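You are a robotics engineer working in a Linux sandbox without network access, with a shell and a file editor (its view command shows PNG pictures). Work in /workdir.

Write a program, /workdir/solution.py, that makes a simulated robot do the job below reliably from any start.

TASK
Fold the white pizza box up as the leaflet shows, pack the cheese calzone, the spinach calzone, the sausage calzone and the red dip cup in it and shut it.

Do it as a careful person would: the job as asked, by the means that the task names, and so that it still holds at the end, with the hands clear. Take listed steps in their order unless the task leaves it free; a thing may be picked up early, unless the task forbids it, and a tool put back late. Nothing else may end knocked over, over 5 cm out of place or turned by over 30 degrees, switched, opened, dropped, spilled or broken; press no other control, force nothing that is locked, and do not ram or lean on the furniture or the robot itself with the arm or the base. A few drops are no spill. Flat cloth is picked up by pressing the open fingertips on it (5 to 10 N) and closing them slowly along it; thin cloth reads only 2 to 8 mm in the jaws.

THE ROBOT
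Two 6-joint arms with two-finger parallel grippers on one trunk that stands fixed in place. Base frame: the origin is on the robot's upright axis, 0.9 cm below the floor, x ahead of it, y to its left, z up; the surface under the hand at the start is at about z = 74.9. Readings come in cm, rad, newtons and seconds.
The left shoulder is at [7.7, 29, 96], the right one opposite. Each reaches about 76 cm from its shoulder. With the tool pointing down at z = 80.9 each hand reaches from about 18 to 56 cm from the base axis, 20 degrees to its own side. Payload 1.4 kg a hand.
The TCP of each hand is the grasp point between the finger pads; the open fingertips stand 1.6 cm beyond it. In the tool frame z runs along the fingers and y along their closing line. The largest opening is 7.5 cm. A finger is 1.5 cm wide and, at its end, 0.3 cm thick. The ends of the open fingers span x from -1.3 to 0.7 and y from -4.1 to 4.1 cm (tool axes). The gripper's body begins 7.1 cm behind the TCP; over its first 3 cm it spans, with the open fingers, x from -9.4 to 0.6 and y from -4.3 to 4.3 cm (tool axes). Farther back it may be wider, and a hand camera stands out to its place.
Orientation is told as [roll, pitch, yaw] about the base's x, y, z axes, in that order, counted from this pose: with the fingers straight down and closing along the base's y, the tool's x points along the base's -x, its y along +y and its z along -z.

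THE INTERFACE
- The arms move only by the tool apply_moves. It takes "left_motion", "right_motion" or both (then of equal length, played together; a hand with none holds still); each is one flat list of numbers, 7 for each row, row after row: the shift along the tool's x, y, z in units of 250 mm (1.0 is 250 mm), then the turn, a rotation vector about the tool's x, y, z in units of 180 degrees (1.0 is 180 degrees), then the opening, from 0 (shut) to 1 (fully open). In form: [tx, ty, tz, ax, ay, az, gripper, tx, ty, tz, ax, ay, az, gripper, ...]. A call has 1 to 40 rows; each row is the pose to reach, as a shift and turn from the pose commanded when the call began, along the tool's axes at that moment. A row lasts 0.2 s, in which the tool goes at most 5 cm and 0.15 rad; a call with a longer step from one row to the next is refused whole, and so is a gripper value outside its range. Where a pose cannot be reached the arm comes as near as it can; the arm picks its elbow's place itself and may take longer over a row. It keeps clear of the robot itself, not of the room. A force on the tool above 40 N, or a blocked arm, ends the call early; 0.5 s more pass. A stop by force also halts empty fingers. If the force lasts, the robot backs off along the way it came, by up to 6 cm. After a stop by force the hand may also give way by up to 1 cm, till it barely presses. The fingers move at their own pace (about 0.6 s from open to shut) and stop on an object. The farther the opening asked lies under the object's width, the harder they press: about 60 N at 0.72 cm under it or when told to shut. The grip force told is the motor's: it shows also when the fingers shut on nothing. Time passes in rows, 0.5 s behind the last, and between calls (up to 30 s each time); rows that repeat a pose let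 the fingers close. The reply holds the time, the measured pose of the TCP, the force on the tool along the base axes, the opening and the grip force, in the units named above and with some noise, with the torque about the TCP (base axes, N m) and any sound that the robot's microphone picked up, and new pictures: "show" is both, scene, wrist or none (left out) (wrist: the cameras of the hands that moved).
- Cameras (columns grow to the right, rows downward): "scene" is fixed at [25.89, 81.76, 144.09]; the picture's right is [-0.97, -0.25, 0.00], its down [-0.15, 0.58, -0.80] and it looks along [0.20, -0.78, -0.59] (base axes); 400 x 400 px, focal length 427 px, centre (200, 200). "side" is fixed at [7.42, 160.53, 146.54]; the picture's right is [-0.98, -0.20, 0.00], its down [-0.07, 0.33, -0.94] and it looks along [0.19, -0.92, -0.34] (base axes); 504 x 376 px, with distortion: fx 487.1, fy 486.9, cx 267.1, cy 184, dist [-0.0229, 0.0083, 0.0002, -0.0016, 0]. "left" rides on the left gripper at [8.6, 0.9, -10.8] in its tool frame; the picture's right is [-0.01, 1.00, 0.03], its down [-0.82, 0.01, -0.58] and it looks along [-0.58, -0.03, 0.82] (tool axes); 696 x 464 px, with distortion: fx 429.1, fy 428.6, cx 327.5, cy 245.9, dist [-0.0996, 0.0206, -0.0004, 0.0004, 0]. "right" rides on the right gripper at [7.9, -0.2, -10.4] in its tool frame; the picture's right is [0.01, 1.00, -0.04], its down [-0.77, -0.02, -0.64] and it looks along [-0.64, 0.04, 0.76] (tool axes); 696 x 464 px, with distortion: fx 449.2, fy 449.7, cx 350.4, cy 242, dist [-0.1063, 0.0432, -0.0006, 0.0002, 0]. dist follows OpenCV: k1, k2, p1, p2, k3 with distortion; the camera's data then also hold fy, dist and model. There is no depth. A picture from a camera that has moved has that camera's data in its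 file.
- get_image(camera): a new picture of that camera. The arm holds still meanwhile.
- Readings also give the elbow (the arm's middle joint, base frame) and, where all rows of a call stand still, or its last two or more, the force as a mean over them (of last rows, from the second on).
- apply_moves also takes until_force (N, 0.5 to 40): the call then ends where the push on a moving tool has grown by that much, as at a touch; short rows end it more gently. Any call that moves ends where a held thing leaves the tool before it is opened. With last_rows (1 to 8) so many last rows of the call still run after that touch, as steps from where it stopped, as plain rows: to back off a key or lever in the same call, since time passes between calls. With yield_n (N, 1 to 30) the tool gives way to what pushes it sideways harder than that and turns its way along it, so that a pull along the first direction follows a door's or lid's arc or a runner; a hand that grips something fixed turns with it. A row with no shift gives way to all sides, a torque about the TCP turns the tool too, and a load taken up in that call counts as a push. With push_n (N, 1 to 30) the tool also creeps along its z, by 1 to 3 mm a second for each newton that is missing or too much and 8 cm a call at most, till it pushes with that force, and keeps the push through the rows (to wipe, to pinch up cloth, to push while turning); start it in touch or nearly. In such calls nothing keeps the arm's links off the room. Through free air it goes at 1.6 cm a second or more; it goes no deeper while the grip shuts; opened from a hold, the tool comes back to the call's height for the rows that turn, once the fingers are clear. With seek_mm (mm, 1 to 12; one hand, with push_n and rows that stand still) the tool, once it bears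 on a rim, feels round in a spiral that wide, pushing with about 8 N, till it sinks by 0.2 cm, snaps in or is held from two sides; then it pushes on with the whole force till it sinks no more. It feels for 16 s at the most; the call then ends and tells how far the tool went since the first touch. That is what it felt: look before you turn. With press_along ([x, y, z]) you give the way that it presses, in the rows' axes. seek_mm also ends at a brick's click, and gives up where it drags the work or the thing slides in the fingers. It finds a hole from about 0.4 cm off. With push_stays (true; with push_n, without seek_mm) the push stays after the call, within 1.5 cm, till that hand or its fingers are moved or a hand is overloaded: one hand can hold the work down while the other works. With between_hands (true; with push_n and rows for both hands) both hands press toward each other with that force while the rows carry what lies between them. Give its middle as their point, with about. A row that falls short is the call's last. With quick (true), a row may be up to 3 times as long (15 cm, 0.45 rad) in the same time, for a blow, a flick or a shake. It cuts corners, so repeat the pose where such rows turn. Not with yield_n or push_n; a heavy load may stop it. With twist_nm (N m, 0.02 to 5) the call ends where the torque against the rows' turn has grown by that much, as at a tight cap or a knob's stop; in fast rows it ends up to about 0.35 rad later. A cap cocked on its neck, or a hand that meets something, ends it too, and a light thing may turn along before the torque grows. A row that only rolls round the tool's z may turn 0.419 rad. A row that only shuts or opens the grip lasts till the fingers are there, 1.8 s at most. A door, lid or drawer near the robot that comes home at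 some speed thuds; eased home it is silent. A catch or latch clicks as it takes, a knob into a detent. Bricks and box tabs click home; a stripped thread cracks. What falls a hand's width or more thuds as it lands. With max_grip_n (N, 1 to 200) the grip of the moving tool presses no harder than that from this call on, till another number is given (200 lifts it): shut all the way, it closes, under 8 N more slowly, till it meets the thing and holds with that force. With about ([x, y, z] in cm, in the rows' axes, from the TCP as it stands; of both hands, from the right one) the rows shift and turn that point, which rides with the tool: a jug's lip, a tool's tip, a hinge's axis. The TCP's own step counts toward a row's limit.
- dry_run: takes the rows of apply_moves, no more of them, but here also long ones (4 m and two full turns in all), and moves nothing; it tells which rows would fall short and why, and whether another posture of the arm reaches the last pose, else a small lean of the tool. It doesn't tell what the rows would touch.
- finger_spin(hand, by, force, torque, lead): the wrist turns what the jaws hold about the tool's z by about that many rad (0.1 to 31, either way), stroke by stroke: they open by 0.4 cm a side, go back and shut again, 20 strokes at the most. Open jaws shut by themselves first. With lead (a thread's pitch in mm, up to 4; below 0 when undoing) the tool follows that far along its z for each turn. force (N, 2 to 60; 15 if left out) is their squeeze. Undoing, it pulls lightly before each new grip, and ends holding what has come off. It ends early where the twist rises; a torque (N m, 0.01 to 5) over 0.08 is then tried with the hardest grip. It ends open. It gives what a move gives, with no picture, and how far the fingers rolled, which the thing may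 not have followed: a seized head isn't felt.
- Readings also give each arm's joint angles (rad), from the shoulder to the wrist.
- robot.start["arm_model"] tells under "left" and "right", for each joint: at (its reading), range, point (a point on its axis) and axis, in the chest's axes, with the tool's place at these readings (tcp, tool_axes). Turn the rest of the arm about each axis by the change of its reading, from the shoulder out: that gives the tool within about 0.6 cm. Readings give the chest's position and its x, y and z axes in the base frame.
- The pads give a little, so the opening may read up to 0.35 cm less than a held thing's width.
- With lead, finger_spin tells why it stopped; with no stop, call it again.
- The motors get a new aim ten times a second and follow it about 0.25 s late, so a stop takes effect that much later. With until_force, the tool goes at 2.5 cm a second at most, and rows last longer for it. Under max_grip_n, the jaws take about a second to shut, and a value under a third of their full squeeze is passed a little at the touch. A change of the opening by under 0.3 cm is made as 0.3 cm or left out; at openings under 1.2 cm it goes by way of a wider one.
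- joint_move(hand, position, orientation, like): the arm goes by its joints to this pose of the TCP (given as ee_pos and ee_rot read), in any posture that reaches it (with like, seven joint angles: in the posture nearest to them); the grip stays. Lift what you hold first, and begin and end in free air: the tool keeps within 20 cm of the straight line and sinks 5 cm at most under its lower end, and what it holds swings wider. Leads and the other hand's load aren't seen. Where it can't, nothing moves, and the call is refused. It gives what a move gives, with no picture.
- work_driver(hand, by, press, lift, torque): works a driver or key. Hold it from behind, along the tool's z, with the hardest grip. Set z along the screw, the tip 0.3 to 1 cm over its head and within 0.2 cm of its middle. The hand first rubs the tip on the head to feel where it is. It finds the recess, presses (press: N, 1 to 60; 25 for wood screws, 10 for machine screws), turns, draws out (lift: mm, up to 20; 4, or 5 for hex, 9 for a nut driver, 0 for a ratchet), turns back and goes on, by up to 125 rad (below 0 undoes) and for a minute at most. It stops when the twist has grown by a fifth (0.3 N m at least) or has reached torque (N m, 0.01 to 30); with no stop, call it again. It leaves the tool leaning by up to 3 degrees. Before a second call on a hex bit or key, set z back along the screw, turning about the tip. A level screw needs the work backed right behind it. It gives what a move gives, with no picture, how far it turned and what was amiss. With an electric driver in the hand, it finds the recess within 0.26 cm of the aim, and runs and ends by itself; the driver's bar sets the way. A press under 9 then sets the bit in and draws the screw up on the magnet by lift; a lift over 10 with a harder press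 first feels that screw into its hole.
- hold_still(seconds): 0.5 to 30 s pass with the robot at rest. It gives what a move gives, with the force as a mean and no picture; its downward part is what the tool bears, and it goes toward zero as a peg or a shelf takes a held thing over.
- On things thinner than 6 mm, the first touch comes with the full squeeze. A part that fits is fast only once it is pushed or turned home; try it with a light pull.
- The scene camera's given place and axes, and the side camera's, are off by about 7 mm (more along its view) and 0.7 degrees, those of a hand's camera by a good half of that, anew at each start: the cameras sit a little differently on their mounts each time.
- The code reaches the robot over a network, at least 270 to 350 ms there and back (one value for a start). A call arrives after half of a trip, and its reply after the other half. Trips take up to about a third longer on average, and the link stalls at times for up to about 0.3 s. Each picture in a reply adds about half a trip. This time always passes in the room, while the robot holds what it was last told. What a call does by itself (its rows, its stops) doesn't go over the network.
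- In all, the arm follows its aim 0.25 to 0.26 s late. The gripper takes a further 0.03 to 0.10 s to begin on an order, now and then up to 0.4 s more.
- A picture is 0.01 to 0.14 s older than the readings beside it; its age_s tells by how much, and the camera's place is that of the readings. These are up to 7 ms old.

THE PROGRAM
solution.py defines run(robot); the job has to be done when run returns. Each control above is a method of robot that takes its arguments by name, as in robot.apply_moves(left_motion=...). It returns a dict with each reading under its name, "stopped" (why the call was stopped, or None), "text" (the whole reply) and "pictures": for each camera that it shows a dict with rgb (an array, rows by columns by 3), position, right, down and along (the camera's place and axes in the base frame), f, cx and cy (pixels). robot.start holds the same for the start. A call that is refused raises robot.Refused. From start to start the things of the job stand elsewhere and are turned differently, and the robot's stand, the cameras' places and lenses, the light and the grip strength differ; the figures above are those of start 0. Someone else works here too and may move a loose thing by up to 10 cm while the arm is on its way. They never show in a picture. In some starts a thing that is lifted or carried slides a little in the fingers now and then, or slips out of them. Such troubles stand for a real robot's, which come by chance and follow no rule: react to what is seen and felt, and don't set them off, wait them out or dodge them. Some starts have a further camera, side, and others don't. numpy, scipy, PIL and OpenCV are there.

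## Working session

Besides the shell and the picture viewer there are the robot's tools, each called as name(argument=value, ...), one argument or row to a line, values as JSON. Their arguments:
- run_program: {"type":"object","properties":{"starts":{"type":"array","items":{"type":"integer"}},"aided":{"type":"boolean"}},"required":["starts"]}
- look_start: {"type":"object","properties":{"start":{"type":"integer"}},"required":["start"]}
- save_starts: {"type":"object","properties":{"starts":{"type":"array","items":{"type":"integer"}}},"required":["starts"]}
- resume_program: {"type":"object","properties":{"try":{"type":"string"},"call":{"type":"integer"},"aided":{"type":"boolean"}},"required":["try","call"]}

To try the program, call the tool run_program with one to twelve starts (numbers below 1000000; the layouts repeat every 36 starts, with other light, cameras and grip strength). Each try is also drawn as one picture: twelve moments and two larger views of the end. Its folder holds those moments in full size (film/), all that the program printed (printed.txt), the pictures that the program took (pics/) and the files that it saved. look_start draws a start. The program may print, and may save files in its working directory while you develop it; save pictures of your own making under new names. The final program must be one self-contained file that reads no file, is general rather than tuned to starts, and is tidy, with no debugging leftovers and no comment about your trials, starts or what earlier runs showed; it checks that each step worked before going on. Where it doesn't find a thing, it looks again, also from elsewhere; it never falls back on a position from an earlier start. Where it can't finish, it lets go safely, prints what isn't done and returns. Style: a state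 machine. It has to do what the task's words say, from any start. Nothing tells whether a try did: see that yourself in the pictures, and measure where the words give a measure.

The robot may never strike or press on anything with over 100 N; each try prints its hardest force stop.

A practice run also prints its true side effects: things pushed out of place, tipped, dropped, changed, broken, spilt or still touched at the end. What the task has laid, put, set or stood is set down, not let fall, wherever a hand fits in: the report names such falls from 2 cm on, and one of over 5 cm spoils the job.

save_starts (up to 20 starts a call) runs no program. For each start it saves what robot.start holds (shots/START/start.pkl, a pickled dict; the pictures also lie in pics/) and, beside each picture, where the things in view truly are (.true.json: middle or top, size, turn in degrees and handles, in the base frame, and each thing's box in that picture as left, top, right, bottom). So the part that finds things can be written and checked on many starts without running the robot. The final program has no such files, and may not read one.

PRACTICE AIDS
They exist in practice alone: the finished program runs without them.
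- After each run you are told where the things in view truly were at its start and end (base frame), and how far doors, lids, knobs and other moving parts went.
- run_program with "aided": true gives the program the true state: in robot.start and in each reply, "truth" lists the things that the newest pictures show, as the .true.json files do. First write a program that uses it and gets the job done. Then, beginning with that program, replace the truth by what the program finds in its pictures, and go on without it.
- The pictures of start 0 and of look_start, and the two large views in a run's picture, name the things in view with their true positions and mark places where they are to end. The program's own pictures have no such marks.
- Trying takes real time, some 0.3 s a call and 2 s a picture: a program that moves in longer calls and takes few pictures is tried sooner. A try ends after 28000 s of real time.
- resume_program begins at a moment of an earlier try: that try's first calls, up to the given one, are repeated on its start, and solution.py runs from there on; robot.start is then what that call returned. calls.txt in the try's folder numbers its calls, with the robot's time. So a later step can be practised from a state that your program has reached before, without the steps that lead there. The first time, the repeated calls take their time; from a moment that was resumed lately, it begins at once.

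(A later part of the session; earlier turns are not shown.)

```bash
cd /workdir && cat dev/pack.py dev/things.py dev/box.py dev/solid.py dev/cam.py
```

```text
# Places in the box (x, y, turn). At each, the inner finger comes down beside the end of the one before it.
SLOTS = [(-3.1, -5.0, 0), (5.1, -3.1, 90), (3.1, 5.5, 180), (-5.1, 3.3, 270)]


@functools.cache
def grasps(kind):
    """Poses of the hand in the frame of a piece of food, with their costs."""
    if kind == "cup":
        choices = itertools.product(range(0, 360, 20), [0], range(-45, 41, 5), (0, -5, 5), [0])
    else:
        choices = itertools.product((0, 180), (0, -12, 12, -24, 24), range(-45, 41, 5), (0, -5, 5), (0, -1.5, 1.5))
    out, hand = {}, hand_spheres(7.5)
    for turn, skew, tilt, cant, along in choices:
        R = rz((turn + skew) * DEG) @ rot(X * cant * DEG) @ rot(Y * tilt * DEG) @ DOWN
        low = hand[:, :3] @ R[2] - hand[:, 3]
        if low[hand[:, 2] < -2.5].min() > low.min() + 0.4:
            T = frame(R, (along - 0.9 * R[0, 2], -0.9 * R[1, 2], 0.3 - low.min()))
            out[turn, skew, tilt, cant, along] = T, 0.012 * abs(skew) + 0.004 * abs(tilt) + 0.05 * abs(cant) + 0.1 * abs(along)
    return out


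def slot_of(cell, food):
    """The nearest place in the box, and how far off it the food lies."""
    off = np.linalg.norm(np.array(SLOTS)[:, :2] - apply(inv(cell.B), np.r_[food.place, 0])[:2], axis=1)
    return off.argmin(), off.min()


def packed(cell, food):
    """Whether a piece of food lies in the box, clear of where the lid's wings and flap come down."""
    S = moved(inv(cell.B), food.spheres(0))
    return (np.abs(S[:, :2] - (0, 0.3)).max(1) + S[:, 3]).max() < 9.4


def slot_targets(cell, food):
    """The free places in the box, as (cost, pose in the box frame)."""
    taken = {slot_of(cell, f)[0] for f in cell.food if f is not food and in_box(cell, f)}
    if food.kind == "cup":
        return [(0, level(*slot, CARD / 2) @ level(-2, 0, turn))
                for k, slot in enumerate(SLOTS) if k not in taken for turn in range(0, 360, 30)]
    return [((0.1 + 0.15 * flipped) * ((k + 1) % 4 not in taken), level(*slot, CARD / 2) @ level(0, 0, 180 * flipped))
            for k, slot in enumerate(SLOTS) if k not in taken for flipped in (0, 1)]


def lid_targets():
    """Places on the open lid, where food can be taken up again with another grasp or by the other hand."""
    return [(0.001 * abs(turn % 180 - 90), level(0, y, turn, CARD / 2)) for y in (21, 25) for turn in range(0, 360, 30)]


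def aside_targets(cell, food, station):
    """Free places on the table, out of the way of the box as it goes to a station and is worked on there."""
    swept = moved(np.array([between(cell.B, station, t) for t in (0, 0.5, 1)]), outline_spheres({})).reshape(-1, 4)
    others = np.vstack([f.spheres(cell.table) for f in cell.food if f is not food] + [swept[:1]])
    poses = np.array([level(x, y, turn, cell.table) for x in range(24, 60, 3) for y in range(-51, 61, 3)
                      for turn in range(0, 180, 30) if np.hypot(*food.place - (x, y)) < 45])
    S = moved(poses, BODY[food.kind][::2])
    on_blank = Blocks(list(box_blocks(station, {}).values()) + list(box_blocks(cell.B, {}).values())).gap(S)
    free = np.min([on_blank - 3, gap_between(S, swept) - 2, gap_between(S, others) - 3,
                   Blocks([cell.leaflet]).gap(S) - 8, cell.inland(S[..., :3]).min(1) - 4], 0)
    reach = np.min([np.linalg.norm(poses[:, :2, 3] - arm.chain.base[:2], axis=1) for arm in cell.arms.values()], 0)
    cost = 0.04 * np.maximum(8 - on_blank, 0) + 0.03 * np.maximum(np.abs(reach - 37) - 7, 0)
    cost += 0.002 * np.linalg.norm(poses[:, :2, 3] - food.place, axis=1)
    return [(cost[k], inv(cell.B) @ poses[k] @ level(0, 0, turn))
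            for k in [k for k in np.argsort(cost) if free[k] > 0][:90] for turn in (0, 180)]


class Carry:
    """Takes a piece of food to the best of some targets, each given as (cost, pose in the box frame)."""

    LOOK = shift(3, 0, -9)

    def __init__(self, cell, food, targets):
        self.cell, self.food, self.targets = cell, food, targets
        self.tried = cell.tried[food]
        self.score, self.choice = -9.0, None
        self.plan(cell.arms.values())

    def plan(self, arms):
        cell, table, self.score, self.choice = copy.copy(self.cell), grasps(self.food.kind), -9.0, None
        cell.food = [f for f in cell.food if f is not self.food]
        source = inv(cell.B) @ self.food.pose(cell.table)
        picks = Ways(table, lambda *key: table[key][1],
                     lambda *key: [source @ T for T in (table[key][0] @ self.LOOK, table[key][0], above(table[key][0], 8))],
                     7.5, margin=-0.5 if in_box(cell, self.food) else 0.3)
        for arm in arms if self.targets else ():
            found = {pick.key: pick for pick in picks.rank(cell, arm, cell.B, self.tried) if not pick.blockers}
            found = dict(itertools.islice(found.items(), 2000 // len(self.targets) + 1))
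            puts = found and Ways([(*key, n) for key in found for n in range(len(self.targets))],
                                  lambda *key: 1 - found[key[:-1]].score + self.targets[key[-1]][0],
                                  lambda *key: [above(self.targets[key[-1]][1], z) @ table[key[:-1]][0] for z in (8, 0)],
                                  6, margin=-1).rank(cell, arm, cell.B)
            if puts and puts[0].score > self.score:
                self.score, self.choice = puts[0].score, puts[0]

    def perform(self):
        cell, food, arm = self.cell, self.food, self.choice.arm
        cell.park(arm.other)
        grasp, expected = grasps(food.kind)[self.choice.key[:-1]][0], food.pose(cell.table)
        arm.go(expected @ grasp @ self.LOOK, 7.5, show="wrist")
        food.doubt += 1
        cell.watch()
        if food.kind == "cup":
            food.yaw = yaw_of(expected)
        distance, angle = apart(food.pose(cell.table), expected)
        if food in cell.food and distance < 2 and angle < 0.2:
            self.tried.append((arm.name, self.choice.key[:-1]))
            self.put(arm, self.pick(arm, grasp))

    def pick(self, arm, grasp):
        """Takes the food low down with a light grip; gives the hand's pose in the food's frame."""
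        cell, food = self.cell, self.food
        T = food.pose(cell.table) @ grasp
        arm.line(above(T, 3.2))
        arm.settle(0.2)
        arm.line(above(T, 0.3), step=0.8)
        arm.settle(0.2)
        touch_down(arm, T, TIP)
        floor = lowest(moved(arm.pose(), finger_spheres(7.5))) + 0.1
        arm.line(food.pose(floor) @ grasp)
        arm.jaws(0, 8, max_grip_n=4)
        if not 3.2 < arm.width < 6.3:
            raise Fault(f"the {food.kind} is not between the fingers")
        held = inv(food.pose(floor)) @ arm.pose()
        held[:2, 3] += held[:2, 1] * ((grasp - held)[:2, 3] @ held[:2, 1])
        cell.food.remove(food)
        arm.burden = moved(inv(held), BODY[food.kind])
        arm.line(above(T, 8), step=1)
        return held

    def put(self, arm, held):
        cell, food, target = self.cell, self.food, self.targets[self.choice.key[-1]][1]
        arm.go(cell.B @ above(target, 8) @ held)
        arm.settle(0.4)
        arm.line(cell.B @ target @ held, step=0.8)
        arm.settle(0.3, 2)
        arm.jaws(min(7.5, arm.width + 1.2), max_grip_n=200, loose=True)
        food.put(arm.pose() @ inv(held))
        cell.food.append(food)
        arm.burden = arm.burden[:0]
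        self.tried.clear()
        arm.rise(9, show="wrist")
        cell.watch()

    def review(self, shots=None):
        """No crease is worked on."""
def _arc(a, b, y, z, end):
    t = np.linspace(0, end, 17)
    return np.c_[a * np.cos(t), y + b * np.sin(t), z + 0 * t]


# For each kind: points that span its coloured part, and the mix of log colours that is 1 on it and 0 on the table.
LOOKS = {"calzone": (np.r_[_arc(5.4, 5.3, -2.6, 0.3, np.pi), _arc(3.6, 2.6, -1.8, 1.8, np.pi)], (1.5, 3.5, -5.0)),
         "cup": (_arc(2.35, 2.35, 0, 2.6, 2 * np.pi), (2.2, -2.2, 0.0))}
BODY = {"calzone": np.array([(x, y, 1.05, 1.05) for y, end, n in ((-1.6, 4.2, 5), (0.1, 3.2, 4), (1.5, 1.0, 2))
                             for x in np.linspace(-end, end, n)]),
        "cup": np.c_[_arc(1.45, 1.45, 0, 1.3, 2 * np.pi)[1::2], [1.35] * 8]}
WANTED = {"calzone": 3, "cup": 1}


class Map:
    """A picture laid out on a level, in squares of 0.3 cm, as far as it shows that level."""

    STEP, LOW = 0.3, np.array([6.0, -66.0])
    GRID = np.stack(np.meshgrid(np.arange(6, 96, STEP), np.arange(-66, 78, STEP)), -1)

    def __init__(self, shot, z, blocks):
        shot = copy.copy(shot)
        shot.hidden = shot.hidden.copy()
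        for block in blocks:
            shot.hide_block(*block)
        self.eye = shot.T[:3, 3] - (0, 0, z)
        uv = shot.project(np.dstack([self.GRID, np.full(self.GRID.shape[:2], z)]))
        steep = np.linalg.norm(self.GRID - self.eye[:2], axis=-1) < 2.0 * self.eye[2]
        self.shown = (shot.inside(uv) & (sample(shot.hidden, uv) < 0.01) & steep).astype(np.float32)
        self.colour = np.log(sample(cv2.GaussianBlur(shot.rgb, (0, 0), 0.8), uv) + np.float32(15))

    def at(self, image, P):
        return sample(image, ((P - self.LOW) / self.STEP).reshape(-1, *P.shape[-2:])).reshape(P.shape[:-1])

    def silhouette(self, points):
        """Points round the outline that a solid shows on the level, and their outward normals."""
        flat = self.eye[:2] + (points - self.eye)[:, :2] * (self.eye[2] / (self.eye[2] - points[:, 2:]))
        hull = cv2.convexHull(flat.astype(np.float32))[:, 0] @ (1, 1j)
        hull = np.r_[hull, hull[0]]
        run = np.r_[0, np.cumsum(np.abs(np.diff(hull)))]
        rim = np.interp(np.linspace(0, run[-1], 40, endpoint=False), run, hull)
        normal = np.exp(1j * np.angle((np.roll(rim, 1) - np.roll(rim, -1)) * 1j))
        return np.c_[rim.real, rim.imag], np.c_[normal.real, normal.imag]

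    def tint(self, kind):
        v = self.colour @ np.float32(LOOKS[kind][1])
        plain = np.median(v[self.shown > 0]) if self.shown.any() else 0
        v = np.where(self.shown > 0, v - plain, 0)
        around = cv2.medianBlur(np.clip(v[::3, ::3] * 60 + 128, 0, 255).astype(np.uint8), 29) / np.float32(60) - 128 / 60
        v = v - cv2.resize(around, v.shape[::-1])
        full = np.maximum(0.7 * cv2.dilate(cv2.blur(v, (3, 3)), np.ones((7, 7))), 0.8)
        return np.clip(1.3 * v / full - 0.3, 0, 1) * self.shown

    def fit(self, kind, tint, place):
        """The piece of food of this kind that best explains the tinted patch near a place."""
        yaw = 0.0
        for reach, step, turn in ((3.6, 0.6, 15), (0.75, 0.25, 4), (0.3, 0.1, 1.5)):
            moves = np.array(list(itertools.product(np.arange(-reach, reach + 0.01, step), repeat=2)))[:, None]
            trials = []
            for a in yaw + turn * DEG * np.array([0] if kind == "cup" else range(24) if reach > 1 else range(-3, 4)):
                rim, normal = self.silhouette(apply(frame(rz(a), (*place, 0)), LOOKS[kind][0]))
                shown = self.at(self.shown, rim + moves + 0.4 * normal) * self.at(self.shown, rim + moves - 0.4 * normal)
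                step_up = sum(w * self.at(tint, rim + moves + d * normal)
                              for d, w in ((-0.7, 0.4), (-0.15, 0.6), (0.45, -0.5), (0.8, -0.5)))
                score = (step_up * shown).sum(1) / (0.8 * shown.sum(1) + 8)
                k = score.argmax()
                trials.append((score[k], shown[k].mean(), a, place + moves[k, 0]))
            score, shown, yaw, place = max(trials, key=lambda t: t[0])
        far = np.linalg.norm(np.r_[place, 0] - self.eye)
        return Food(kind, place, yaw, 0.008 * far ** 2 / self.eye[2] + 1.5 * (1 - shown), score * (shown > 0.55))

    def food(self):
        found = []
        for kind in LOOKS:
            tint = self.tint(kind)
            full = cv2.GaussianBlur(tint, (0, 0), 1.4 / self.STEP)
            for _ in range(8):
                k = np.unravel_index(full.argmax(), full.shape)
                if full[k] < 0.45:
                    break
                found.append(self.fit(kind, tint, self.GRID[k]))
                cv2.circle(full, (int(k[1]), int(k[0])), int(4.5 / self.STEP), 0, -1)
        found = sorted((f for f in found if f.score > 0.6), key=lambda f: -f.score)
        return [f for k, f in enumerate(found) if all(f.off(g) > 3.5 for g in found[:k])]

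    def lacks(self, food):
        """Whether the picture shows that this piece of food is no longer there."""
        rim, normal = self.silhouette(apply(food.pose(0), LOOKS[food.kind][0]))
        return self.at(self.shown, rim).mean() > 0.9 and self.at(self.tint(food.kind), rim - 1.2 * normal).mean() < 0.35


class Food:
    def __init__(self, kind, place, yaw, doubt, score):
        self.kind, self.place, self.yaw, self.doubt, self.score = kind, place, yaw, doubt, score

    def off(self, other):
        return np.linalg.norm(self.place - other.place)

    def pose(self, z):
        return frame(rz(self.yaw), (*self.place, z))

    def spheres(self, z):
        return moved(self.pose(z), BODY[self.kind])

    def put(self, T):
        self.place, self.yaw, self.doubt = T[:2, 3], yaw_of(T), 1.0


def find_edges(maps, middle):
    """Frames (x inward) on the table's near edge, on its left edge and on the middle of the leaflet's foot."""
    rise, edge, count = 0, 0, 1
    for m in maps:
        shown = cv2.erode(m.shown, np.ones((7, 7)))
        smooth = cv2.GaussianBlur(m.colour, (0, 0), 1.2)
        g = cv2.Sobel(smooth, cv2.CV_32F, 1, 0) + 1j * cv2.Sobel(smooth, cv2.CV_32F, 0, 1)
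        light = g.mean(-1)
        doubled = light ** 2 + 8 * ((g - light[..., None]) ** 2).sum(-1)
        rise = rise + shown * light / (np.abs(light) + 0.5)
        edge = edge + shown * doubled / (np.abs(doubled) + 0.06)
        count = count + shown
    turns, depth, along = np.arange(-36, 36.1, 0.75) * DEG, np.arange(-42, 62, 0.3), np.arange(-66, 66, 0.6)

    def scan(field, order, a):
        """The field's part across lines of this direction, by depth beyond the middle and place along them."""
        P = (middle @ (1, 1j) + np.exp(1j * a) * (depth[:, None] + 1j * along))
        image = np.pad((field / count * np.exp(-1j * order * a)).real[1:-1, 1:-1], 1).astype(np.float32)
        return maps[0].at(image, np.stack([P.real, P.imag], -1))

    def best(scores, angles):
        a, d, s = np.unravel_index(np.argmax(scores), np.shape(scores))
        return frame(rz(angles[a]), (*middle, 0)) @ shift(depth[d], along[s] * (np.shape(scores)[2] > 1), 0)

    near = best([scan(edge, 2, a).sum(1, keepdims=True) * (depth < -6)[:, None] for a in turns], turns)
    square = yaw_of(near)
    left = best([scan(edge, 2, square + np.pi / 2).sum(1, keepdims=True) * (depth > 18)[:, None]], [square + np.pi / 2])
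    turns, behind = square + turns[np.abs(turns) < 0.28], np.outer((depth > 12) & (depth < 42), np.abs(along) < 27)
    foot = best([cv2.blur(scan(rise, 1, a), (70, 1)) * behind for a in turns], turns)
    return near, left @ frame(rz(np.pi)), foot
CARD = 0.28


def both(half):
    """An outline that is symmetric in x, from its half at x > 0 (listed by rising y)."""
    return half + [(-x, y) for x, y in half[::-1]]


def _panels():
    """name: (parent, point on the crease, crease axis, outline), all on the flat blank."""
    P = {
        "base": (None, (0, 0), (1, 0), both([(10.16, -10.66), (10.16, 10.66)])),
        "front": ("base", (0, -10.66), (-1, 0), both([(10.3, -15.97), (10.3, -10.66)])),
        "rim": ("front", (0, -15.97), (-1, 0), both([(10.0, -16.65), (10.0, -15.97)])),
        "inner": ("rim", (0, -16.65), (-1, 0), both([(4.0, -21.92), (4.15, -22.2), (7.25, -22.2),
                                                     (7.4, -21.92), (9.7, -21.92), (9.95, -16.65)])),
        "back": ("base", (0, 10.66), (1, 0), both([(10.16, 10.66), (10.16, 15.96)])),
        "lid": ("back", (0, 15.96), (1, 0), both([(9.7, 15.96), (9.7, 36.26)])),
        "flap": ("lid", (0, 36.26), (1, 0), both([(9.15, 36.26), (7.95, 40.72)])),
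    }
    side = [(10.16, -10.32), (15.48, -10.32), (15.48, 10.32), (10.16, 10.32)]
    ear = [(10.45, 10.32), (15.28, 10.32), (15.28, 14.35), (14.25, 16.3), (10.45, 16.3)]
    wing = [(9.7, 16.7), (10.6, 16.85), (11.5, 17.35), (12.4, 18.3), (13.25, 19.6), (14.12, 21.45),
            (14.12, 33.9), (9.7, 35.45)]
    for s, tag in ((1, "+"), (-1, "-")):
        P["side" + tag] = ("base", (10.16 * s, 0), (0, -s), [(x * s, y) for x, y in side][::s])
        P["wing" + tag] = ("lid", (9.7 * s, 0), (0, -s), [(x * s, y) for x, y in wing][::s])
        for e, end in ((1, "back ear"), (-1, "front ear")):
            P[end + tag] = ("side" + tag, (0, 10.32 * e), (e, 0), [(x * s, y * e) for x, y in ear][::s * e])
    return {n: (a, np.r_[p, 0.0], np.r_[d, 0.0], np.array(o)) for n, (a, p, d, o) in P.items()}


PANELS = _panels()
SLOTS = [np.array([(3.8, -10.25), (7.4, -10.25), (7.4, -9.8), (3.8, -9.8)]) - (dx, 0) for dx in (0, 11.2)]


def unfold(angles):
    """Pose of each panel (flat blank -> box frame) for these crease angles, in degrees."""
    T = {}
    for name, (parent, point, axis, _) in PANELS.items():
        T[name] = T[parent] @ hinge(point, axis, np.radians(angles.get(name, 0.0))) if parent else np.eye(4)
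    return T


def within(outline, P):
    """Which of the points P (.., 2) lie inside the outline."""
    x, y = P[..., 0], P[..., 1]
    hit = np.zeros(x.shape, bool)
    for (ax, ay), (bx, by) in zip(outline, np.roll(outline, -1, 0)):
        if ay != by:
            hit ^= ((ay > y) != (by > y)) & (x < ax + (y - ay) * (bx - ax) / (by - ay))
    return hit


def rim_points(outline, step, inset=0.35):
    """Points along an anticlockwise outline, with their outward normals."""
    P, N = [], []
    for a, b in zip(outline, np.roll(outline, -1, 0)):
        length = np.linalg.norm(b - a)
        if length > 2 * inset:
            t = (b - a) / length
            for s in np.linspace(inset, length - inset, max(1, int(length / step))):
                P.append(a + t * s)
                N.append((t[1], -t[0]))
    return np.array(P), np.array(N)


def crease(name, angles={}):
    """Frame on a panel's crease, in the box frame: x runs on from the parent panel, y along the crease."""
    parent, point, axis, _ = PANELS[name]
    return unfold(angles)[parent] @ frame(np.array([cross(Z, axis), -axis, Z]).T, point)


def family(name):
    """The panel and all that hang on it."""
    out = [name]
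    for n, (parent, *_) in PANELS.items():
        if parent in out:
            out.append(n)
    return out


def bent(degrees):
    """The turn of a panel about its crease, in the crease's frame."""
    return frame(rot((0, -degrees * DEG, 0)))


def depth_of(name):
    """How far a panel reaches from its crease."""
    _, point, axis, outline = PANELS[name]
    return ((outline - point[:2]) @ cross(Z, axis)[:2]).max()


def box_blocks(B, angles):
    return {n: (B @ T, np.r_[PANELS[n][3].min(0), -CARD / 2], np.r_[PANELS[n][3].max(0), CARD / 2])
            for n, T in unfold(angles).items()}
def _finger():
    """Spheres (x, y outward from the pad, z, radius) that fill one finger."""
    S = []
    for z, back, thick in ((1.3, -0.4, 0.3), (0.8, -0.8, 0.34), (0.1, -1.3, 0.45), (-0.8, -2.2, 0.65), (-1.9, -3.3, 0.9),
                           (-3.2, -4.9, 1.3), (-4.6, -7.5, 1.7), (-6.0, -9.4, 2.2)):
        r = thick / 2
        S += [(x, r, z, r) for x in np.linspace(0.7 - r, back + r, int((0.7 - back) / (1.4 * thick)) + 2)]
    return np.array(S)


FINGER = _finger()
PALM = np.array([(-4.4, 0, z, 3.0) for z in (-11.0, -13.5, -16.0, -18.5)]
                + [(x, y, -8.1, 1.2) for x in (-8.3, -5.7, -3.1, -0.5) for y in (-3.3, -1.1, 1.1, 3.3)]
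                + [(x, 0, -12.3, 0.7) for x in (0.0, 2.0, 4.0, 6.0)] + [(8.8, 0, -11.6, 2.0), (-8.3, 0, -10, 1.5)])
HAND = np.vstack([FINGER, FINGER * (1, -1, 1, 1), PALM])
SPREAD = np.outer(np.repeat([0.5, -0.5, 0], [len(FINGER), len(FINGER), len(PALM)]), (0, 1, 0, 0))


def hand_spheres(width):
    """Spheres of the whole hand in the tool frame, the fingers first."""
    return HAND + np.multiply.outer(width, SPREAD)


def finger_spheres(width):
    return hand_spheres(width)[:2 * len(FINGER)]


def moved(T, S):
    """The spheres (.., n, 4) as poses (.., 4, 4) carry them."""
    centres = S[..., :3] @ np.swapaxes(T[..., :3, :3], -1, -2) + T[..., None, :3, 3]
    return np.concatenate([centres, S[..., 3:] + 0 * centres[..., :1]], -1)


def lowest(S):
    return (S[..., 2] - S[..., 3]).min(-1)


def arm_spheres(chain, q, width):
    """Spheres (.., n, 4) of the hand, the upper arm, the forearm and the wrist, in the base frame."""
    P, A, T = chain.joints(q)
    shoulder, elbow, pitch, wrist = (P[..., k:k + 1, :] for k in range(1, 5))
    across, up = A[..., 1:2, :], -A[..., 4:5, :]
    knee = elbow + 0.057 * (pitch - elbow) - 0.231 * np.cross(across, pitch - elbow)
    t = np.linspace(0, 1, 7)[:, None]
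    centres = np.concatenate([shoulder + t[1:] * (elbow - shoulder), knee + t * (pitch - knee),
                              wrist + 6.5 * up, pitch + 3.0 * up + 0.3 * (wrist - pitch)], -2)
    radii = np.r_[[4.5] * 5, 7.0, 5.5, [3.6] * 5, 4.0, 4.0, 3.3][:, None] + 0 * centres[..., :1]
    return np.concatenate([moved(T, hand_spheres(width)), np.concatenate([centres, radii], -1)], -2)


# Among an arm's spheres: all but the fingertips, and a thinned set that still marks its whole outline.
BULK = np.r_[HAND[:, 2] < -2.5, np.ones(15, bool)]
SPARSE = np.r_[0:2 * len(FINGER):13, 2 * len(FINGER):len(BULK)]


def gap_between(A, B):
    """Least distance of the spheres A (.., n, 4) from the spheres B (m, 4)."""
    d = (cdist(A[..., :3].reshape(-1, 3), B[:, :3]) - B[:, 3]).min(1)
    return (d.reshape(A.shape[:-1]) - A[..., 3]).min(-1)


class Blocks:
    """Obstacles as turned blocks, each given as (pose, low corner, high corner)."""

    def __init__(self, blocks):
        self.R = np.array([T[:3, :3] for T, _, _ in blocks])
        self.middle = np.array([apply(T, np.add(a, b) / 2) for T, a, b in blocks])
        self.half = np.array([np.subtract(b, a) / 2 for _, a, b in blocks])

    def gap(self, S):
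        """Least distance of the spheres (.., n, 4) from the blocks."""
        P, least = S[..., :3].reshape(-1, 3), np.inf
        for R, middle, half in zip(self.R, self.middle, self.half):
            d = np.abs((P - middle) @ R) - half
            out = np.maximum(d, 0)
            deep = np.minimum(np.maximum(np.maximum(d[:, 0], d[:, 1]), d[:, 2]), 0)
            least = np.minimum(least, np.sqrt(np.einsum("ij,ij->i", out, out)) + deep)
        return (least.reshape(S.shape[:-1]) - S[..., 3]).min(-1)


TRUNK = [(np.eye(4), (-8, -45, 79), (19.5, 45, 88.3)), (np.eye(4), (-8, -7, 0), (8, 7, 81)),
         (np.eye(4), (-3, -3, 80), (3, 3, 200))]
class Shot:
    """A picture with its lens and the camera's pose (columns: right, down, along)."""

    def __init__(self, pic, camera, read=None):
        self.rgb = np.ascontiguousarray(pic["rgb"])
        self.K = np.array([[pic["f"], 0, pic["cx"] - 0.5], [0, pic.get("fy", pic["f"]), pic["cy"] - 0.5], [0, 0, 1]])
        self.dist = np.array(pic.get("dist", np.zeros(5)), float)
        u, _, vt = np.linalg.svd(np.array([pic["right"], pic["down"], pic["along"]], float).T)
        self.T = frame(u @ vt, pic["position"])
        self.size = np.array(self.rgb.shape[1::-1])
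        self.grey = cv2.cvtColor(self.rgb, cv2.COLOR_RGB2GRAY).astype(np.float32)
        self.light = np.log(cv2.GaussianBlur(self.grey, (0, 0), 0.7) + 40)
        self.warmth = np.log(cv2.GaussianBlur(self.rgb + np.float32(30), (0, 0), 0.7)) @ np.float32([1, 0, -1])
        self.hidden = np.zeros_like(self.grey)
        self.camera, self.read = camera, self.T if read is None else read
        self.mount = inv(self.read) @ self.T

    def hide(self, spheres, margin):
        """Marks what these spheres cover."""
        C = apply(inv(self.T), spheres[:, :3])
        for (u, v), c, r in zip(self.pixels(C), C, spheres[:, 3] + margin):
            if c[2] > r + 2 and np.hypot(*c[:2]) < 1.25 * c[2] + r:
                cv2.circle(self.hidden, (int(u), int(v)), int(self.K[0, 0] * r * np.linalg.norm(c) / c[2] ** 2), 1, -1)

    def hide_block(self, T, low, high):
        P = apply(T, np.stack(np.meshgrid(*np.linspace(low, high, 6).T), -1).reshape(-1, 3))
        uv = self.project(P)
        uv = uv[(np.abs(uv - self.size / 2) < 1.3 * self.K[0, 0]).all(1)]
        if len(uv) > 2:
            cv2.fillConvexPoly(self.hidden, cv2.convexHull(uv.astype(np.int32)), 1)

    def pixels(self, C):
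        """Pixels of points given in the camera's own frame; far outside for what is out of view."""
        z = np.maximum(C[..., 2], 1e-3)
        x, y = C[..., 0] / z, C[..., 1] / z
        k1, k2, p1, p2, k3 = self.dist
        r = np.minimum(x * x + y * y, 1.6)
        s = 1 + r * (k1 + r * (k2 + r * k3))
        u = x * s + 2 * p1 * x * y + p2 * (r + 2 * x * x)
        v = y * s + p1 * (r + 2 * y * y) + 2 * p2 * x * y
        uv = np.stack([self.K[0, 0] * u + self.K[0, 2], self.K[1, 1] * v + self.K[1, 2]], -1)
        return np.where(C[..., 2:] > 0.5, np.clip(uv, -9e3, 9e3), -9e3)

    def project(self, P, T=None):
        return self.pixels(apply(inv(self.T if T is None else T), P))

    def rays(self, uv, T=None):
        xy = cv2.undistortPoints(np.asarray(uv, float).reshape(-1, 1, 2), self.K, self.dist)[:, 0]
        return np.c_[xy, np.ones(len(xy))] @ (self.T if T is None else T)[:3, :3].T

    def on_level(self, uv, z, T=None):
        T = self.T if T is None else T
        d = self.rays(uv, T)
        return T[:3, 3] + d * ((z - T[2, 3]) / np.minimum(d[:, 2], -1e-3))[:, None]

    def inside(self, uv, margin=2):
        return ((uv > margin) & (uv < self.size - 1 - margin)).all(-1)


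def sample(image, uv):
    uv = np.asarray(uv, np.float32)
    return cv2.remap(image, uv[..., 0], uv[..., 1], cv2.INTER_LINEAR, borderMode=cv2.BORDER_REPLICATE)
```

```bash
cd /workdir && cat dev/dev.py dev/x3.py; cat tools/mock.py; cat tools/cs.py; cat tmp/c4.py; cat blob ln mockall
```

```text
# ---- development only ----
import pickle as _pk, time as _time, sys as _sys, base64 as _b64, zlib as _zl
TRUE = {'right side': 'side+', 'left side': 'side-', 'front wall': 'front', 'wall top': 'rim', 'inner wall': 'inner', 'back wall': 'back', 'lid': 'lid', 'lid flap': 'flap',
        'right lid wing': 'wing+', 'left lid wing': 'wing-', 'right front ear': 'front ear+', 'left front ear': 'front ear-', 'right back ear': 'back ear+', 'left back ear': 'back ear-'}
MOCK = False; ECHO = False; STOP = globals().get('STOP'); BLOB = globals().get('BLOB'); MAXFAULT = globals().get('MAXFAULT', 6)
def short(n): return n.replace('front ear', 'fe').replace('back ear', 'be').replace('side', 's').replace('wing', 'w')
def fmt(k): return ','.join(f'{v:g}' for v in k)


class Logged:
    def __init__(s, robot):
        s._r = robot; s.start = robot.start; s.Refused = robot.Refused; s.log = []; s.n = 0; s.lines = []; s.tru = dict.fromkeys(PANELS, 0.0); s.food = {}; s.b = None; s.peak = {}
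        s._add('start', {}, robot.start)
    def _add(s, name, kw, o):
        d = {k: v for k, v in o.items() if k not in ('pictures',)}; d['pictures'] = {}
        for c, p in (o.get('pictures') or {}).items():
            if not MOCK: p = dict(p); p['png'] = cv2.imencode('.png', p.pop('rgb')[:, :, ::-1])[1]; d['pictures'][c] = p
        f = _sys._getframe(2); names = []
        while f and f.f_code.co_name != 'visit': names.append(f.f_code.co_name); f = f.f_back
        s.log.append(dict(n=s.n, call=name, kw=kw, out=d, tag='<'.join(n for n in names if n not in ('call', 'send', 'advance', 'perform', 'g', 'wrapped'))[:60]))
        T = {t['name']: t for t in o.get('truth', [])}
        for k, v in TRUE.items():
            if 'white pizza box ' + k in T: s.tru[v] = T['white pizza box ' + k]['now']; s.peak[v] = max(s.peak.get(v, 0), s.tru[v])
        s.food.update({n: t for n, t in T.items() if 'calzone' in n or 'dip cup' in n}); s.b = T.get('white pizza box', s.b)
        if o.get('heard'): s.say('  heard', o['heard'])
    def say(s, *a):
        s.lines.append(f'[{s.n}] ' + ' '.join(map(str, a)))
        if ECHO: print(s.lines[-1], flush=True)
    def __getattr__(s, name):
        f = getattr(s._r, name)
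        def g(**kw):
            o = f(**kw); s.n += 1; s._add(name, kw, o); return o
        return g


def patch(cls, name):
    def deco(g):
        f = getattr(cls, name)
        def wrapped(*a, **k): return g(f, *a, **k)
        setattr(cls, name, wrapped)
    return deco


def who(c): return f'{c.arm.name[0]}({fmt(c.key)})' if c else ''


@patch(Step, 'perform')
def g(f, s, plan):
    R.peak = {}; R.notes = []; n0 = R.n
    try: f(s, plan)
    finally:
        c = s.cell; names = family('front') + ['side+', 'side-', 'front ear+', 'front ear-'] if isinstance(s, Roll) else family('back') + ['back ear+', 'back ear-'] if s.name == 'back' else family(s.name)[:2] + [PANELS[s.name][0]] * ('ear' in s.name or s.name == 'inner')
        R.say(f'{n0}', type(s).__name__, short(s.name), who(plan.work), who(plan.help), f'v{plan.score:.2f}', *R.notes, f'^{R.peak.get(s.name, 0):.0f}', *[f'{short(n)}={R.tru[n]:.0f}({c.ang[n]:.0f})' for n in names],
              f'| {c.B[0, 3]:.1f} {c.B[1, 3]:.1f} {yaw_of(c.B) / DEG % 360:.0f}', *([f"e{R.b['centre'][0] - c.B[0, 3]:.1f},{R.b['centre'][1] - c.B[1, 3]:.1f},{wrap(R.b['yaw'] * DEG - yaw_of(c.B)) / DEG:.0f}"] if R.b and not MOCK else []))


@patch(Fold, 'swing')
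def g(f, s, *a, **k):
    n = R.n; r = f(s, *a, **k); R.notes.append(f'sw{r:.0f}/{R.n - n}'); return r


@patch(Carry, 'pick')
def g(f, s, arm, grasp):
    r = f(s, arm, grasp); R.notes.append(f'w{arm.width} d{(r - grasp)[:3, 3].round(1)}'); return r


@patch(Carry, 'perform')
def g(f, s):
    R.notes = []; n0 = R.n; p = s.food.place
    try: f(s)
    finally:
        T = s.targets[s.choice.key[-1]][1]; t = min(R.food.values(), key=lambda t: np.linalg.norm(s.food.place - t['centre'][:2]), default=None)
        R.say(n0, 'Carry', s.food.kind, p.round(), who(s.choice), f'v{s.score:.2f} to {T[:2, 3].round(1)}{yaw_of(T) / DEG:.0f}', *R.notes, 'seen', apply(inv(s.cell.B), np.r_[s.food.place, 0])[:2].round(1), f'{s.food.doubt:.1f}',
              *(['true', apply(inv(level(*R.b['centre'][:2], R.b['yaw'], R.b['centre'][2])), t['centre']).round(1), t['tilt']] if t and not MOCK else []))


@patch(Belief, 'study')
def g(f, s, shot):
    r = f(s, shot)
    if r[1] < 0 and s is J.cell.box: R.say('  disagrees', shot.camera, round(r[0]))
    return r


def dumps(j):
    c = j.cell; d = {k: v for k, v in c.__dict__.items() if k not in ('robot', 'arms', 'box', 'fresh', 'food', 'tried')}
    K = {k: v for k, v in c.box.__dict__.items() if k != 'errors'}; K['P'] = np.linalg.cholesky(K['P'] + 1e-9 * np.eye(len(K['P']))).astype(np.float32)
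    return _zl.compress(_pk.dumps(({n: {k: v for k, v in a.__dict__.items() if k not in ('cell', 'chain', 'err')} for n, a in c.arms.items()}, {n: e.weights for n, e in c.box.errors.items()}, K, d,
                                   [f.__dict__ for f in c.food], {k: v for k, v in c.tried.items() if isinstance(k, tuple)}, j.state.name, j.stage.name, R.n)))


def loads(j, blob):
    c = j.cell; A, E, K, d, F, tried, state, stage, R.n = _pk.loads(_zl.decompress(blob)); c.__dict__.update(d); L = K['P'].astype(float); K['P'] = L @ L.T; c.box.__dict__.update(K)
    for n in A: c.arms[n].__dict__.update(A[n])
    for n in E: c.box.errors[n].weights = E[n]
    c.food = [Food.__new__(Food) for _ in F]
    for f, v in zip(c.food, F): f.__dict__.update(v)
    c.tried.update(tried); j.state, j.stage, j.first = State[state], State[stage], []


@patch(Job, 'visit')
def g(f, j, state):
    if not MOCK: R.log[-1]['state'] = dumps(j)
    if state.name == STOP or j.visits[State.RECOVER] >= MAXFAULT: return State.DONE
    t = _time.process_time(); nxt = f(j, state); c = j.cell
    if nxt is State.RECOVER: R.say('FAULT', state.name, j.trouble[:110])
    elif state in (State.SURVEY, State.RECOVER, State.FIND_FOOD, State.CHECK):
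        R.say(state.name, f'{c.B[:3, 3].round(1)} {yaw_of(c.B) / DEG % 360:.0f}', R.b and (R.b['centre'], R.b['yaw']), f'inland {c.edges and c.inland(c.B[:3, 3]).round(1)}', *[f'{x.kind[:2]}{x.place.round()}' for x in c.food],
              *([a.offset[:3, 3].round(1) for a in c.arms.values()] if state is State.SURVEY else [f'{short(n)}={R.tru[n]:.0f}({a:.0f})' for n, a in c.ang.items() if abs(a - R.tru[n]) > 8 or state is State.CHECK and n in ('lid', 'back')] * (not MOCK)))
    if _time.process_time() - t > 25: R.say('  slow', round(_time.process_time() - t))
    return nxt


def run(robot):
    import traceback
    global R, J
    R = Logged(robot); t = _time.process_time(); J = None
    try:
        J = Job(R)
        if BLOB and robot.start['clock'] > 0: loads(J, _b64.b64decode(BLOB[min(BLOB, key=lambda t: abs(t - robot.start['clock']))]))
        globals().get('main', Job.run)(J)
    except Exception:
        R.say('ERROR', *[l + '\n' for l in traceback.format_exc().split('\n') if l.strip(' ~^')][-9:])
    R.say('END', J and J.stage.name, 'faults', J and J.visits[State.RECOVER], 'cpu', round(_time.process_time() - t))
    if not MOCK: _pk.dump(R.log, open('log.pkl', 'wb')); open('notes.txt', 'w').write('\n'.join(R.lines) + '\n'); print(R.lines[-1])
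MAXFAULT = 3
Job.VISITS.update({State.SIDES: 14, State.EARS: 14, State.FRONT: 6, State.FLAPS: 14, State.PACK: 10, State.SHUT: 6, State.CHECK: 2})
"""Kinematic stand-in for smoke tests: python3 tools/mock.py START"""
import sys; sys.path.insert(0,'/workdir/tools')
from util import *
import os
os.chdir('/workdir/tmp')
G={}; exec(compile(open('/workdir/solution.py').read(),'solution.py','exec'),G)
frame,rot,inv,pose_of,rpy_of=[G[k] for k in 'frame rot inv pose_of rpy_of'.split()]
G['MOCK']=True; G['ECHO']=len(sys.argv)==2
import pickle,copy
TAB=pickle.load(open('/workdir/tools/tables.pkl','rb')) if os.path.exists('/workdir/tools/tables.pkl') else {}
def _find(W,*a,**k):
    b=W.robot.b
    if not W.edges: W.box.B=frame(G['rz'](np.radians(b['yaw'])),b['centre'])
def _watch(W,shots=None):
    if not W.food and not any(len(a.burden) for a in W.arms.values()): W.food=[G['Food']('cup' if 'cup' in n else 'calzone',np.array(t['centre'][:2]),np.radians(t['yaw']),.3,1) for n,t in W.robot.food.items()]
def _choose(W,guesses,shots=None):
    s=G['J'].step; n=type(s).__name__; g=guesses[0]
    if len(g)==1: g={list(g)[0]:19 if n in('Pinch','LiftLid') else 46 if n=='Roll' else 87 if n=='Move' else .655*(s.top-5)-11.5}
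    W.ang.update(g); return g
C=G['Cell']; C.find_box=_find; C.study=lambda *a:True; C.choose=_choose; C.watch=_watch; C.food_missing=lambda W:False; G['tool_offset']=lambda s:np.eye(4); G['Map']=lambda *a:None
G['find_edges']=lambda m,p:TAB[LAY]
_s=G['Shot']; _s.hide=_s.hide_block=lambda *a:None
_a=G['Arm'].aims; G['Arm'].aims=lambda s,Q,push=(0,0,0),spot=None:_a(s,Q)
class Mock:
    class Refused(Exception): pass
    def __init__(s,i):
        if ':' in i:
            import glob; r,n=i.split(':'); s.start=dict([e for e in loadlog(glob.glob(f'/workdir/runs/{r}*')[0]) if e['n']==int(n)][-1]['out']); o=start(18); s.start['pictures']=o['pictures']; s.start['arm_model']=o['arm_model']
        else: o=s.start=start(int(i)); s.start['truth']=list(truth(int(i)).values())
        s.T={h:pose_of(s.start[h+'_ee_pos'],s.start[h+'_ee_rot']) for h in('left','right')}; s.w={h:7.5 for h in s.T}
        s.M={}; s.held={h:0 for h in s.T}
        for h in s.T:
            p=s.start['pictures'][h]; s.M[h]=inv(pose_of(o[h+'_ee_pos'],o[h+'_ee_rot']))@frame(np.array([p['right'],p['down'],p['along']]).T,p['position'])
        s.ch={h:G['Chain'](h,s.start['arm_model'][h]) for h in s.T}; s.q={h:s.ch[h].ik(s.T[h])[0] for h in s.T}; s.cmd=dict(s.T); s.t=0
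    def reply(s,cams=()):
        o=dict(stopped=None,text='',truth=s.start['truth'],pictures={},clock=s.t)
        for h,T in s.T.items():
            o.update({h+'_ee_pos':T[:3,3].tolist(),h+'_ee_rot':rpy_of(T).tolist(),h+'_grip_width':s.w[h],h+'_gripper_force':10.,h+'_contact_force':[0,0,0]})
        for c in cams:
            p=dict(s.start['pictures'][c])
            if c in s.T: C=s.T[c]@s.M[c]; p.update(position=C[:3,3],right=C[:3,0],down=C[:3,1],along=C[:3,2])
            o['pictures'][c]=p
        return o
    def apply_moves(s,show='none',**kw):
        hs=[h for h in s.T if h+'_motion' in kw]
        for h in hs:
            R=np.array(kw[h+'_motion']).reshape(-1,7); assert len(R)<=40 and 0<=R[:,6].min() and R[:,6].max()<=1, R[:,6]; last=np.eye(4)
            for r in R:
                D=frame(rot(r[3:6]*np.pi),r[:3]*25); d,a=G['apart'](D,last); last=D
                if d>5.001 or a>.1501: raise s.Refused('step')
                q=s.ch[h].ik(s.cmd[h]@D)[0]; dead=G['Arm'].DEAD+.00055*np.abs(s.ch[h].jacobian(q)[2]); q=q+G['Arm'].SAG; s.q[h]=np.clip(s.q[h],q-dead,q+dead)
            s.cmd[h]=s.cmd[h]@D; s.T[h]=s.ch[h].fk(s.q[h]); s.w[h]=R[-1,6]*7.5
            if 'max_grip_n' in kw: s.held[h]={4:4.7,13:5.8,20:.9,6:1.0,200:0}.get(kw['max_grip_n'],.28)
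            s.w[h]=max(s.w[h],s.held[h])
        s.t+=len(R)*.2+.9
        return s.reply(hs*(show in('wrist','both'))+['scene']*(show in('scene','both')))
    def joint_move(s,hand,position,orientation,like): s.cmd[hand]=pose_of(position,orientation); return s.reply()
    def get_image(s,camera): return s.reply([camera])
    def hold_still(s,seconds): return s.reply()
if __name__=='__main__':
    for i in sys.argv[1:]:
        LAY=int(i)%36; G['run'](Mock(i)); open(f'/workdir/tmp/mock{i}.txt','w').write('\n'.join(G['R'].lines)+'\n')
        if not G['ECHO']:
            L=G['R'].lines; print(i,L[-1],'moves',sum(' Move ' in l or ' Drag ' in l for l in L),'carries',sum(' Carry ' in l for l in L),*dict.fromkeys(l.split('] ',1)[1][:400] for l in L if 'FAULT' in l or 'ERROR' in l),flush=True)
"""test cases for the measuring: ALL, cell_of(case) -> (cell, shots)"""
import pickle,glob,sys,types,time
for m in 'head kin cam box solid see things arm cell'.split(): exec(open(f'/workdir/dev/{m}.py').read())
def short(n): return n.replace('front ear','fe').replace('back ear','be').replace('side','s').replace('wing','w')
ALL=[]
for f in sorted(glob.glob('/workdir/cases/'+globals().get('GLOB','*')+'.pkl')):
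    am,C=pickle.load(open(f,'rb'))
    for c in C: c['am']=am; c['id']=c['run'].replace('_start','.')[1:]+':'+str(c['n'])
    ALL+=C
def cell_of(case):
    c=Cell.__new__(Cell); E={'scene':Errors(),**{h:Errors(Chain(h,case['am'][h])) for h in SIDE}}
    for n in E: E[n].weights=case['weights'][n].copy()
    c.box=Belief(E); c.box.__dict__.update(copy.deepcopy(case['box'])); S=[]; c.edges=case['edges']
    c.food=[Food.__new__(Food) for _ in case['food']]
    for f,v in zip(c.food,case['food']): f.__dict__.update(v)
    for d in case['shots']:
        s=Shot.__new__(Shot); s.__dict__.update(copy.deepcopy(d)); s.rgb=cv2.imdecode(d['png'],1)[:,:,::-1].copy(); s.hidden=cv2.imdecode(d['hidden'],0).astype(np.float32)
        s.grey=cv2.cvtColor(s.rgb,cv2.COLOR_RGB2GRAY).astype(np.float32); s.light=np.log(cv2.GaussianBlur(s.grey,(0,0),0.7)+40); s.warmth=np.log(cv2.GaussianBlur(s.rgb+np.float32(30),(0,0),0.7))@np.float32([1,0,-1]); S.append(s)
    c.fresh=S; return c,S
def find(i,k=0): return [c for c in ALL if c['id']==i][k]
def draw(shot,fit):
    im=shot.rgb[:,:,::-1].copy()
    if fit:
      for uv,p in zip(fit['seen'].uv,fit['picks']):
        for q in uv[::2]: cv2.circle(im,tuple(int(round(v)) for v in q),1,(0,200,0) if p else (0,0,255),-1)
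    return im
def sheet(ims,cols,name='/workdir/tmp/a.png',w=696,h=464,scale=1):
    ims=[cv2.copyMakeBorder(i,0,h-i.shape[0],0,w-i.shape[1],0) for i in ims]; ims+=[ims[0]*0]*(-len(ims)%cols)
    cv2.imwrite(name,cv2.resize(np.vstack([np.hstack(ims[k:k+cols]) for k in range(0,len(ims),cols)]),None,fx=scale,fy=scale,interpolation=cv2.INTER_AREA))
def zoom(im,shot,B):
    if shot.camera!='scene': return im
    u,v=shot.project(apply(B,(0,3,0))); M=np.array([[2.6,0,348-2.6*u],[0,2.6,232-2.6*v]]); return cv2.warpAffine(im,M,(696,464),flags=cv2.INTER_CUBIC)
import os; os.environ['OMP_NUM_THREADS']=os.environ['OPENBLAS_NUM_THREADS']='1'
import sys; GLOB=sys.argv[1] if len(sys.argv)>1 else '*'
exec(open('/workdir/tools/cs.py').read())
from multiprocessing import Pool
def one(k):
    case=ALL[k]; c,S=cell_of(case); g=case['guesses'][0]
    if case['id']=='75.5:90': return ''
    for n,a in case['tru'].items():
        if n not in g and abs(c.ang[n]-a)>9 and not (case['step']=='Sweep' and PANELS[n][0]==case['name']): c.ang[n]=a
    c.choose(case['guesses'],S)
    bad=[f"{short(n)} {case['tru'][n]:.0f}>{c.ang[n]:.0f}" for n in g if abs(case['tru'][n]-c.ang[n])>(5 if case['step']=='Pinch' else 8)]
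    return ' '.join([case['id'],case['step']]+bad)+' | ' if bad else ''
t=time.time(); print(''.join(Pool(2).map(one,range(len(ALL)),4)),round(time.time()-t))
#!/usr/bin/env python3
"""./blob RUN N [RUN N ...]: states saved at or before call N"""
import sys,glob,base64,pickle
B={}
for r,n in zip(sys.argv[1::2],sys.argv[2::2]):
    d=glob.glob(f'/workdir/runs/{r}*')[0]; e=[e for e in pickle.load(open(d+'/log.pkl','rb')) if 'state' in e and e['n']<=int(n)][-1]
    B[float(e['out']['clock'])]=base64.b64encode(e['state']).decode(); print(d,e['n'],e['out']['clock'])
open('/workdir/dev/blob.py','w').write(f"BLOB = {B!r}\n")
#!/bin/bash
# ./ln RUN [grep] : notes
for d in /workdir/runs/$1*; do echo "== ${d##*/}"; grep -E "${2:-.}" $d/notes.txt | cut -c1-${3:-190}; done
#!/bin/bash
export OMP_NUM_THREADS=1 OPENBLAS_NUM_THREADS=1
cd /workdir; python3 tools/mock.py $(seq 0 2 35) > tmp/m0.txt 2>&1 & python3 tools/mock.py $(seq 1 2 35) > tmp/m1.txt 2>&1; wait
```

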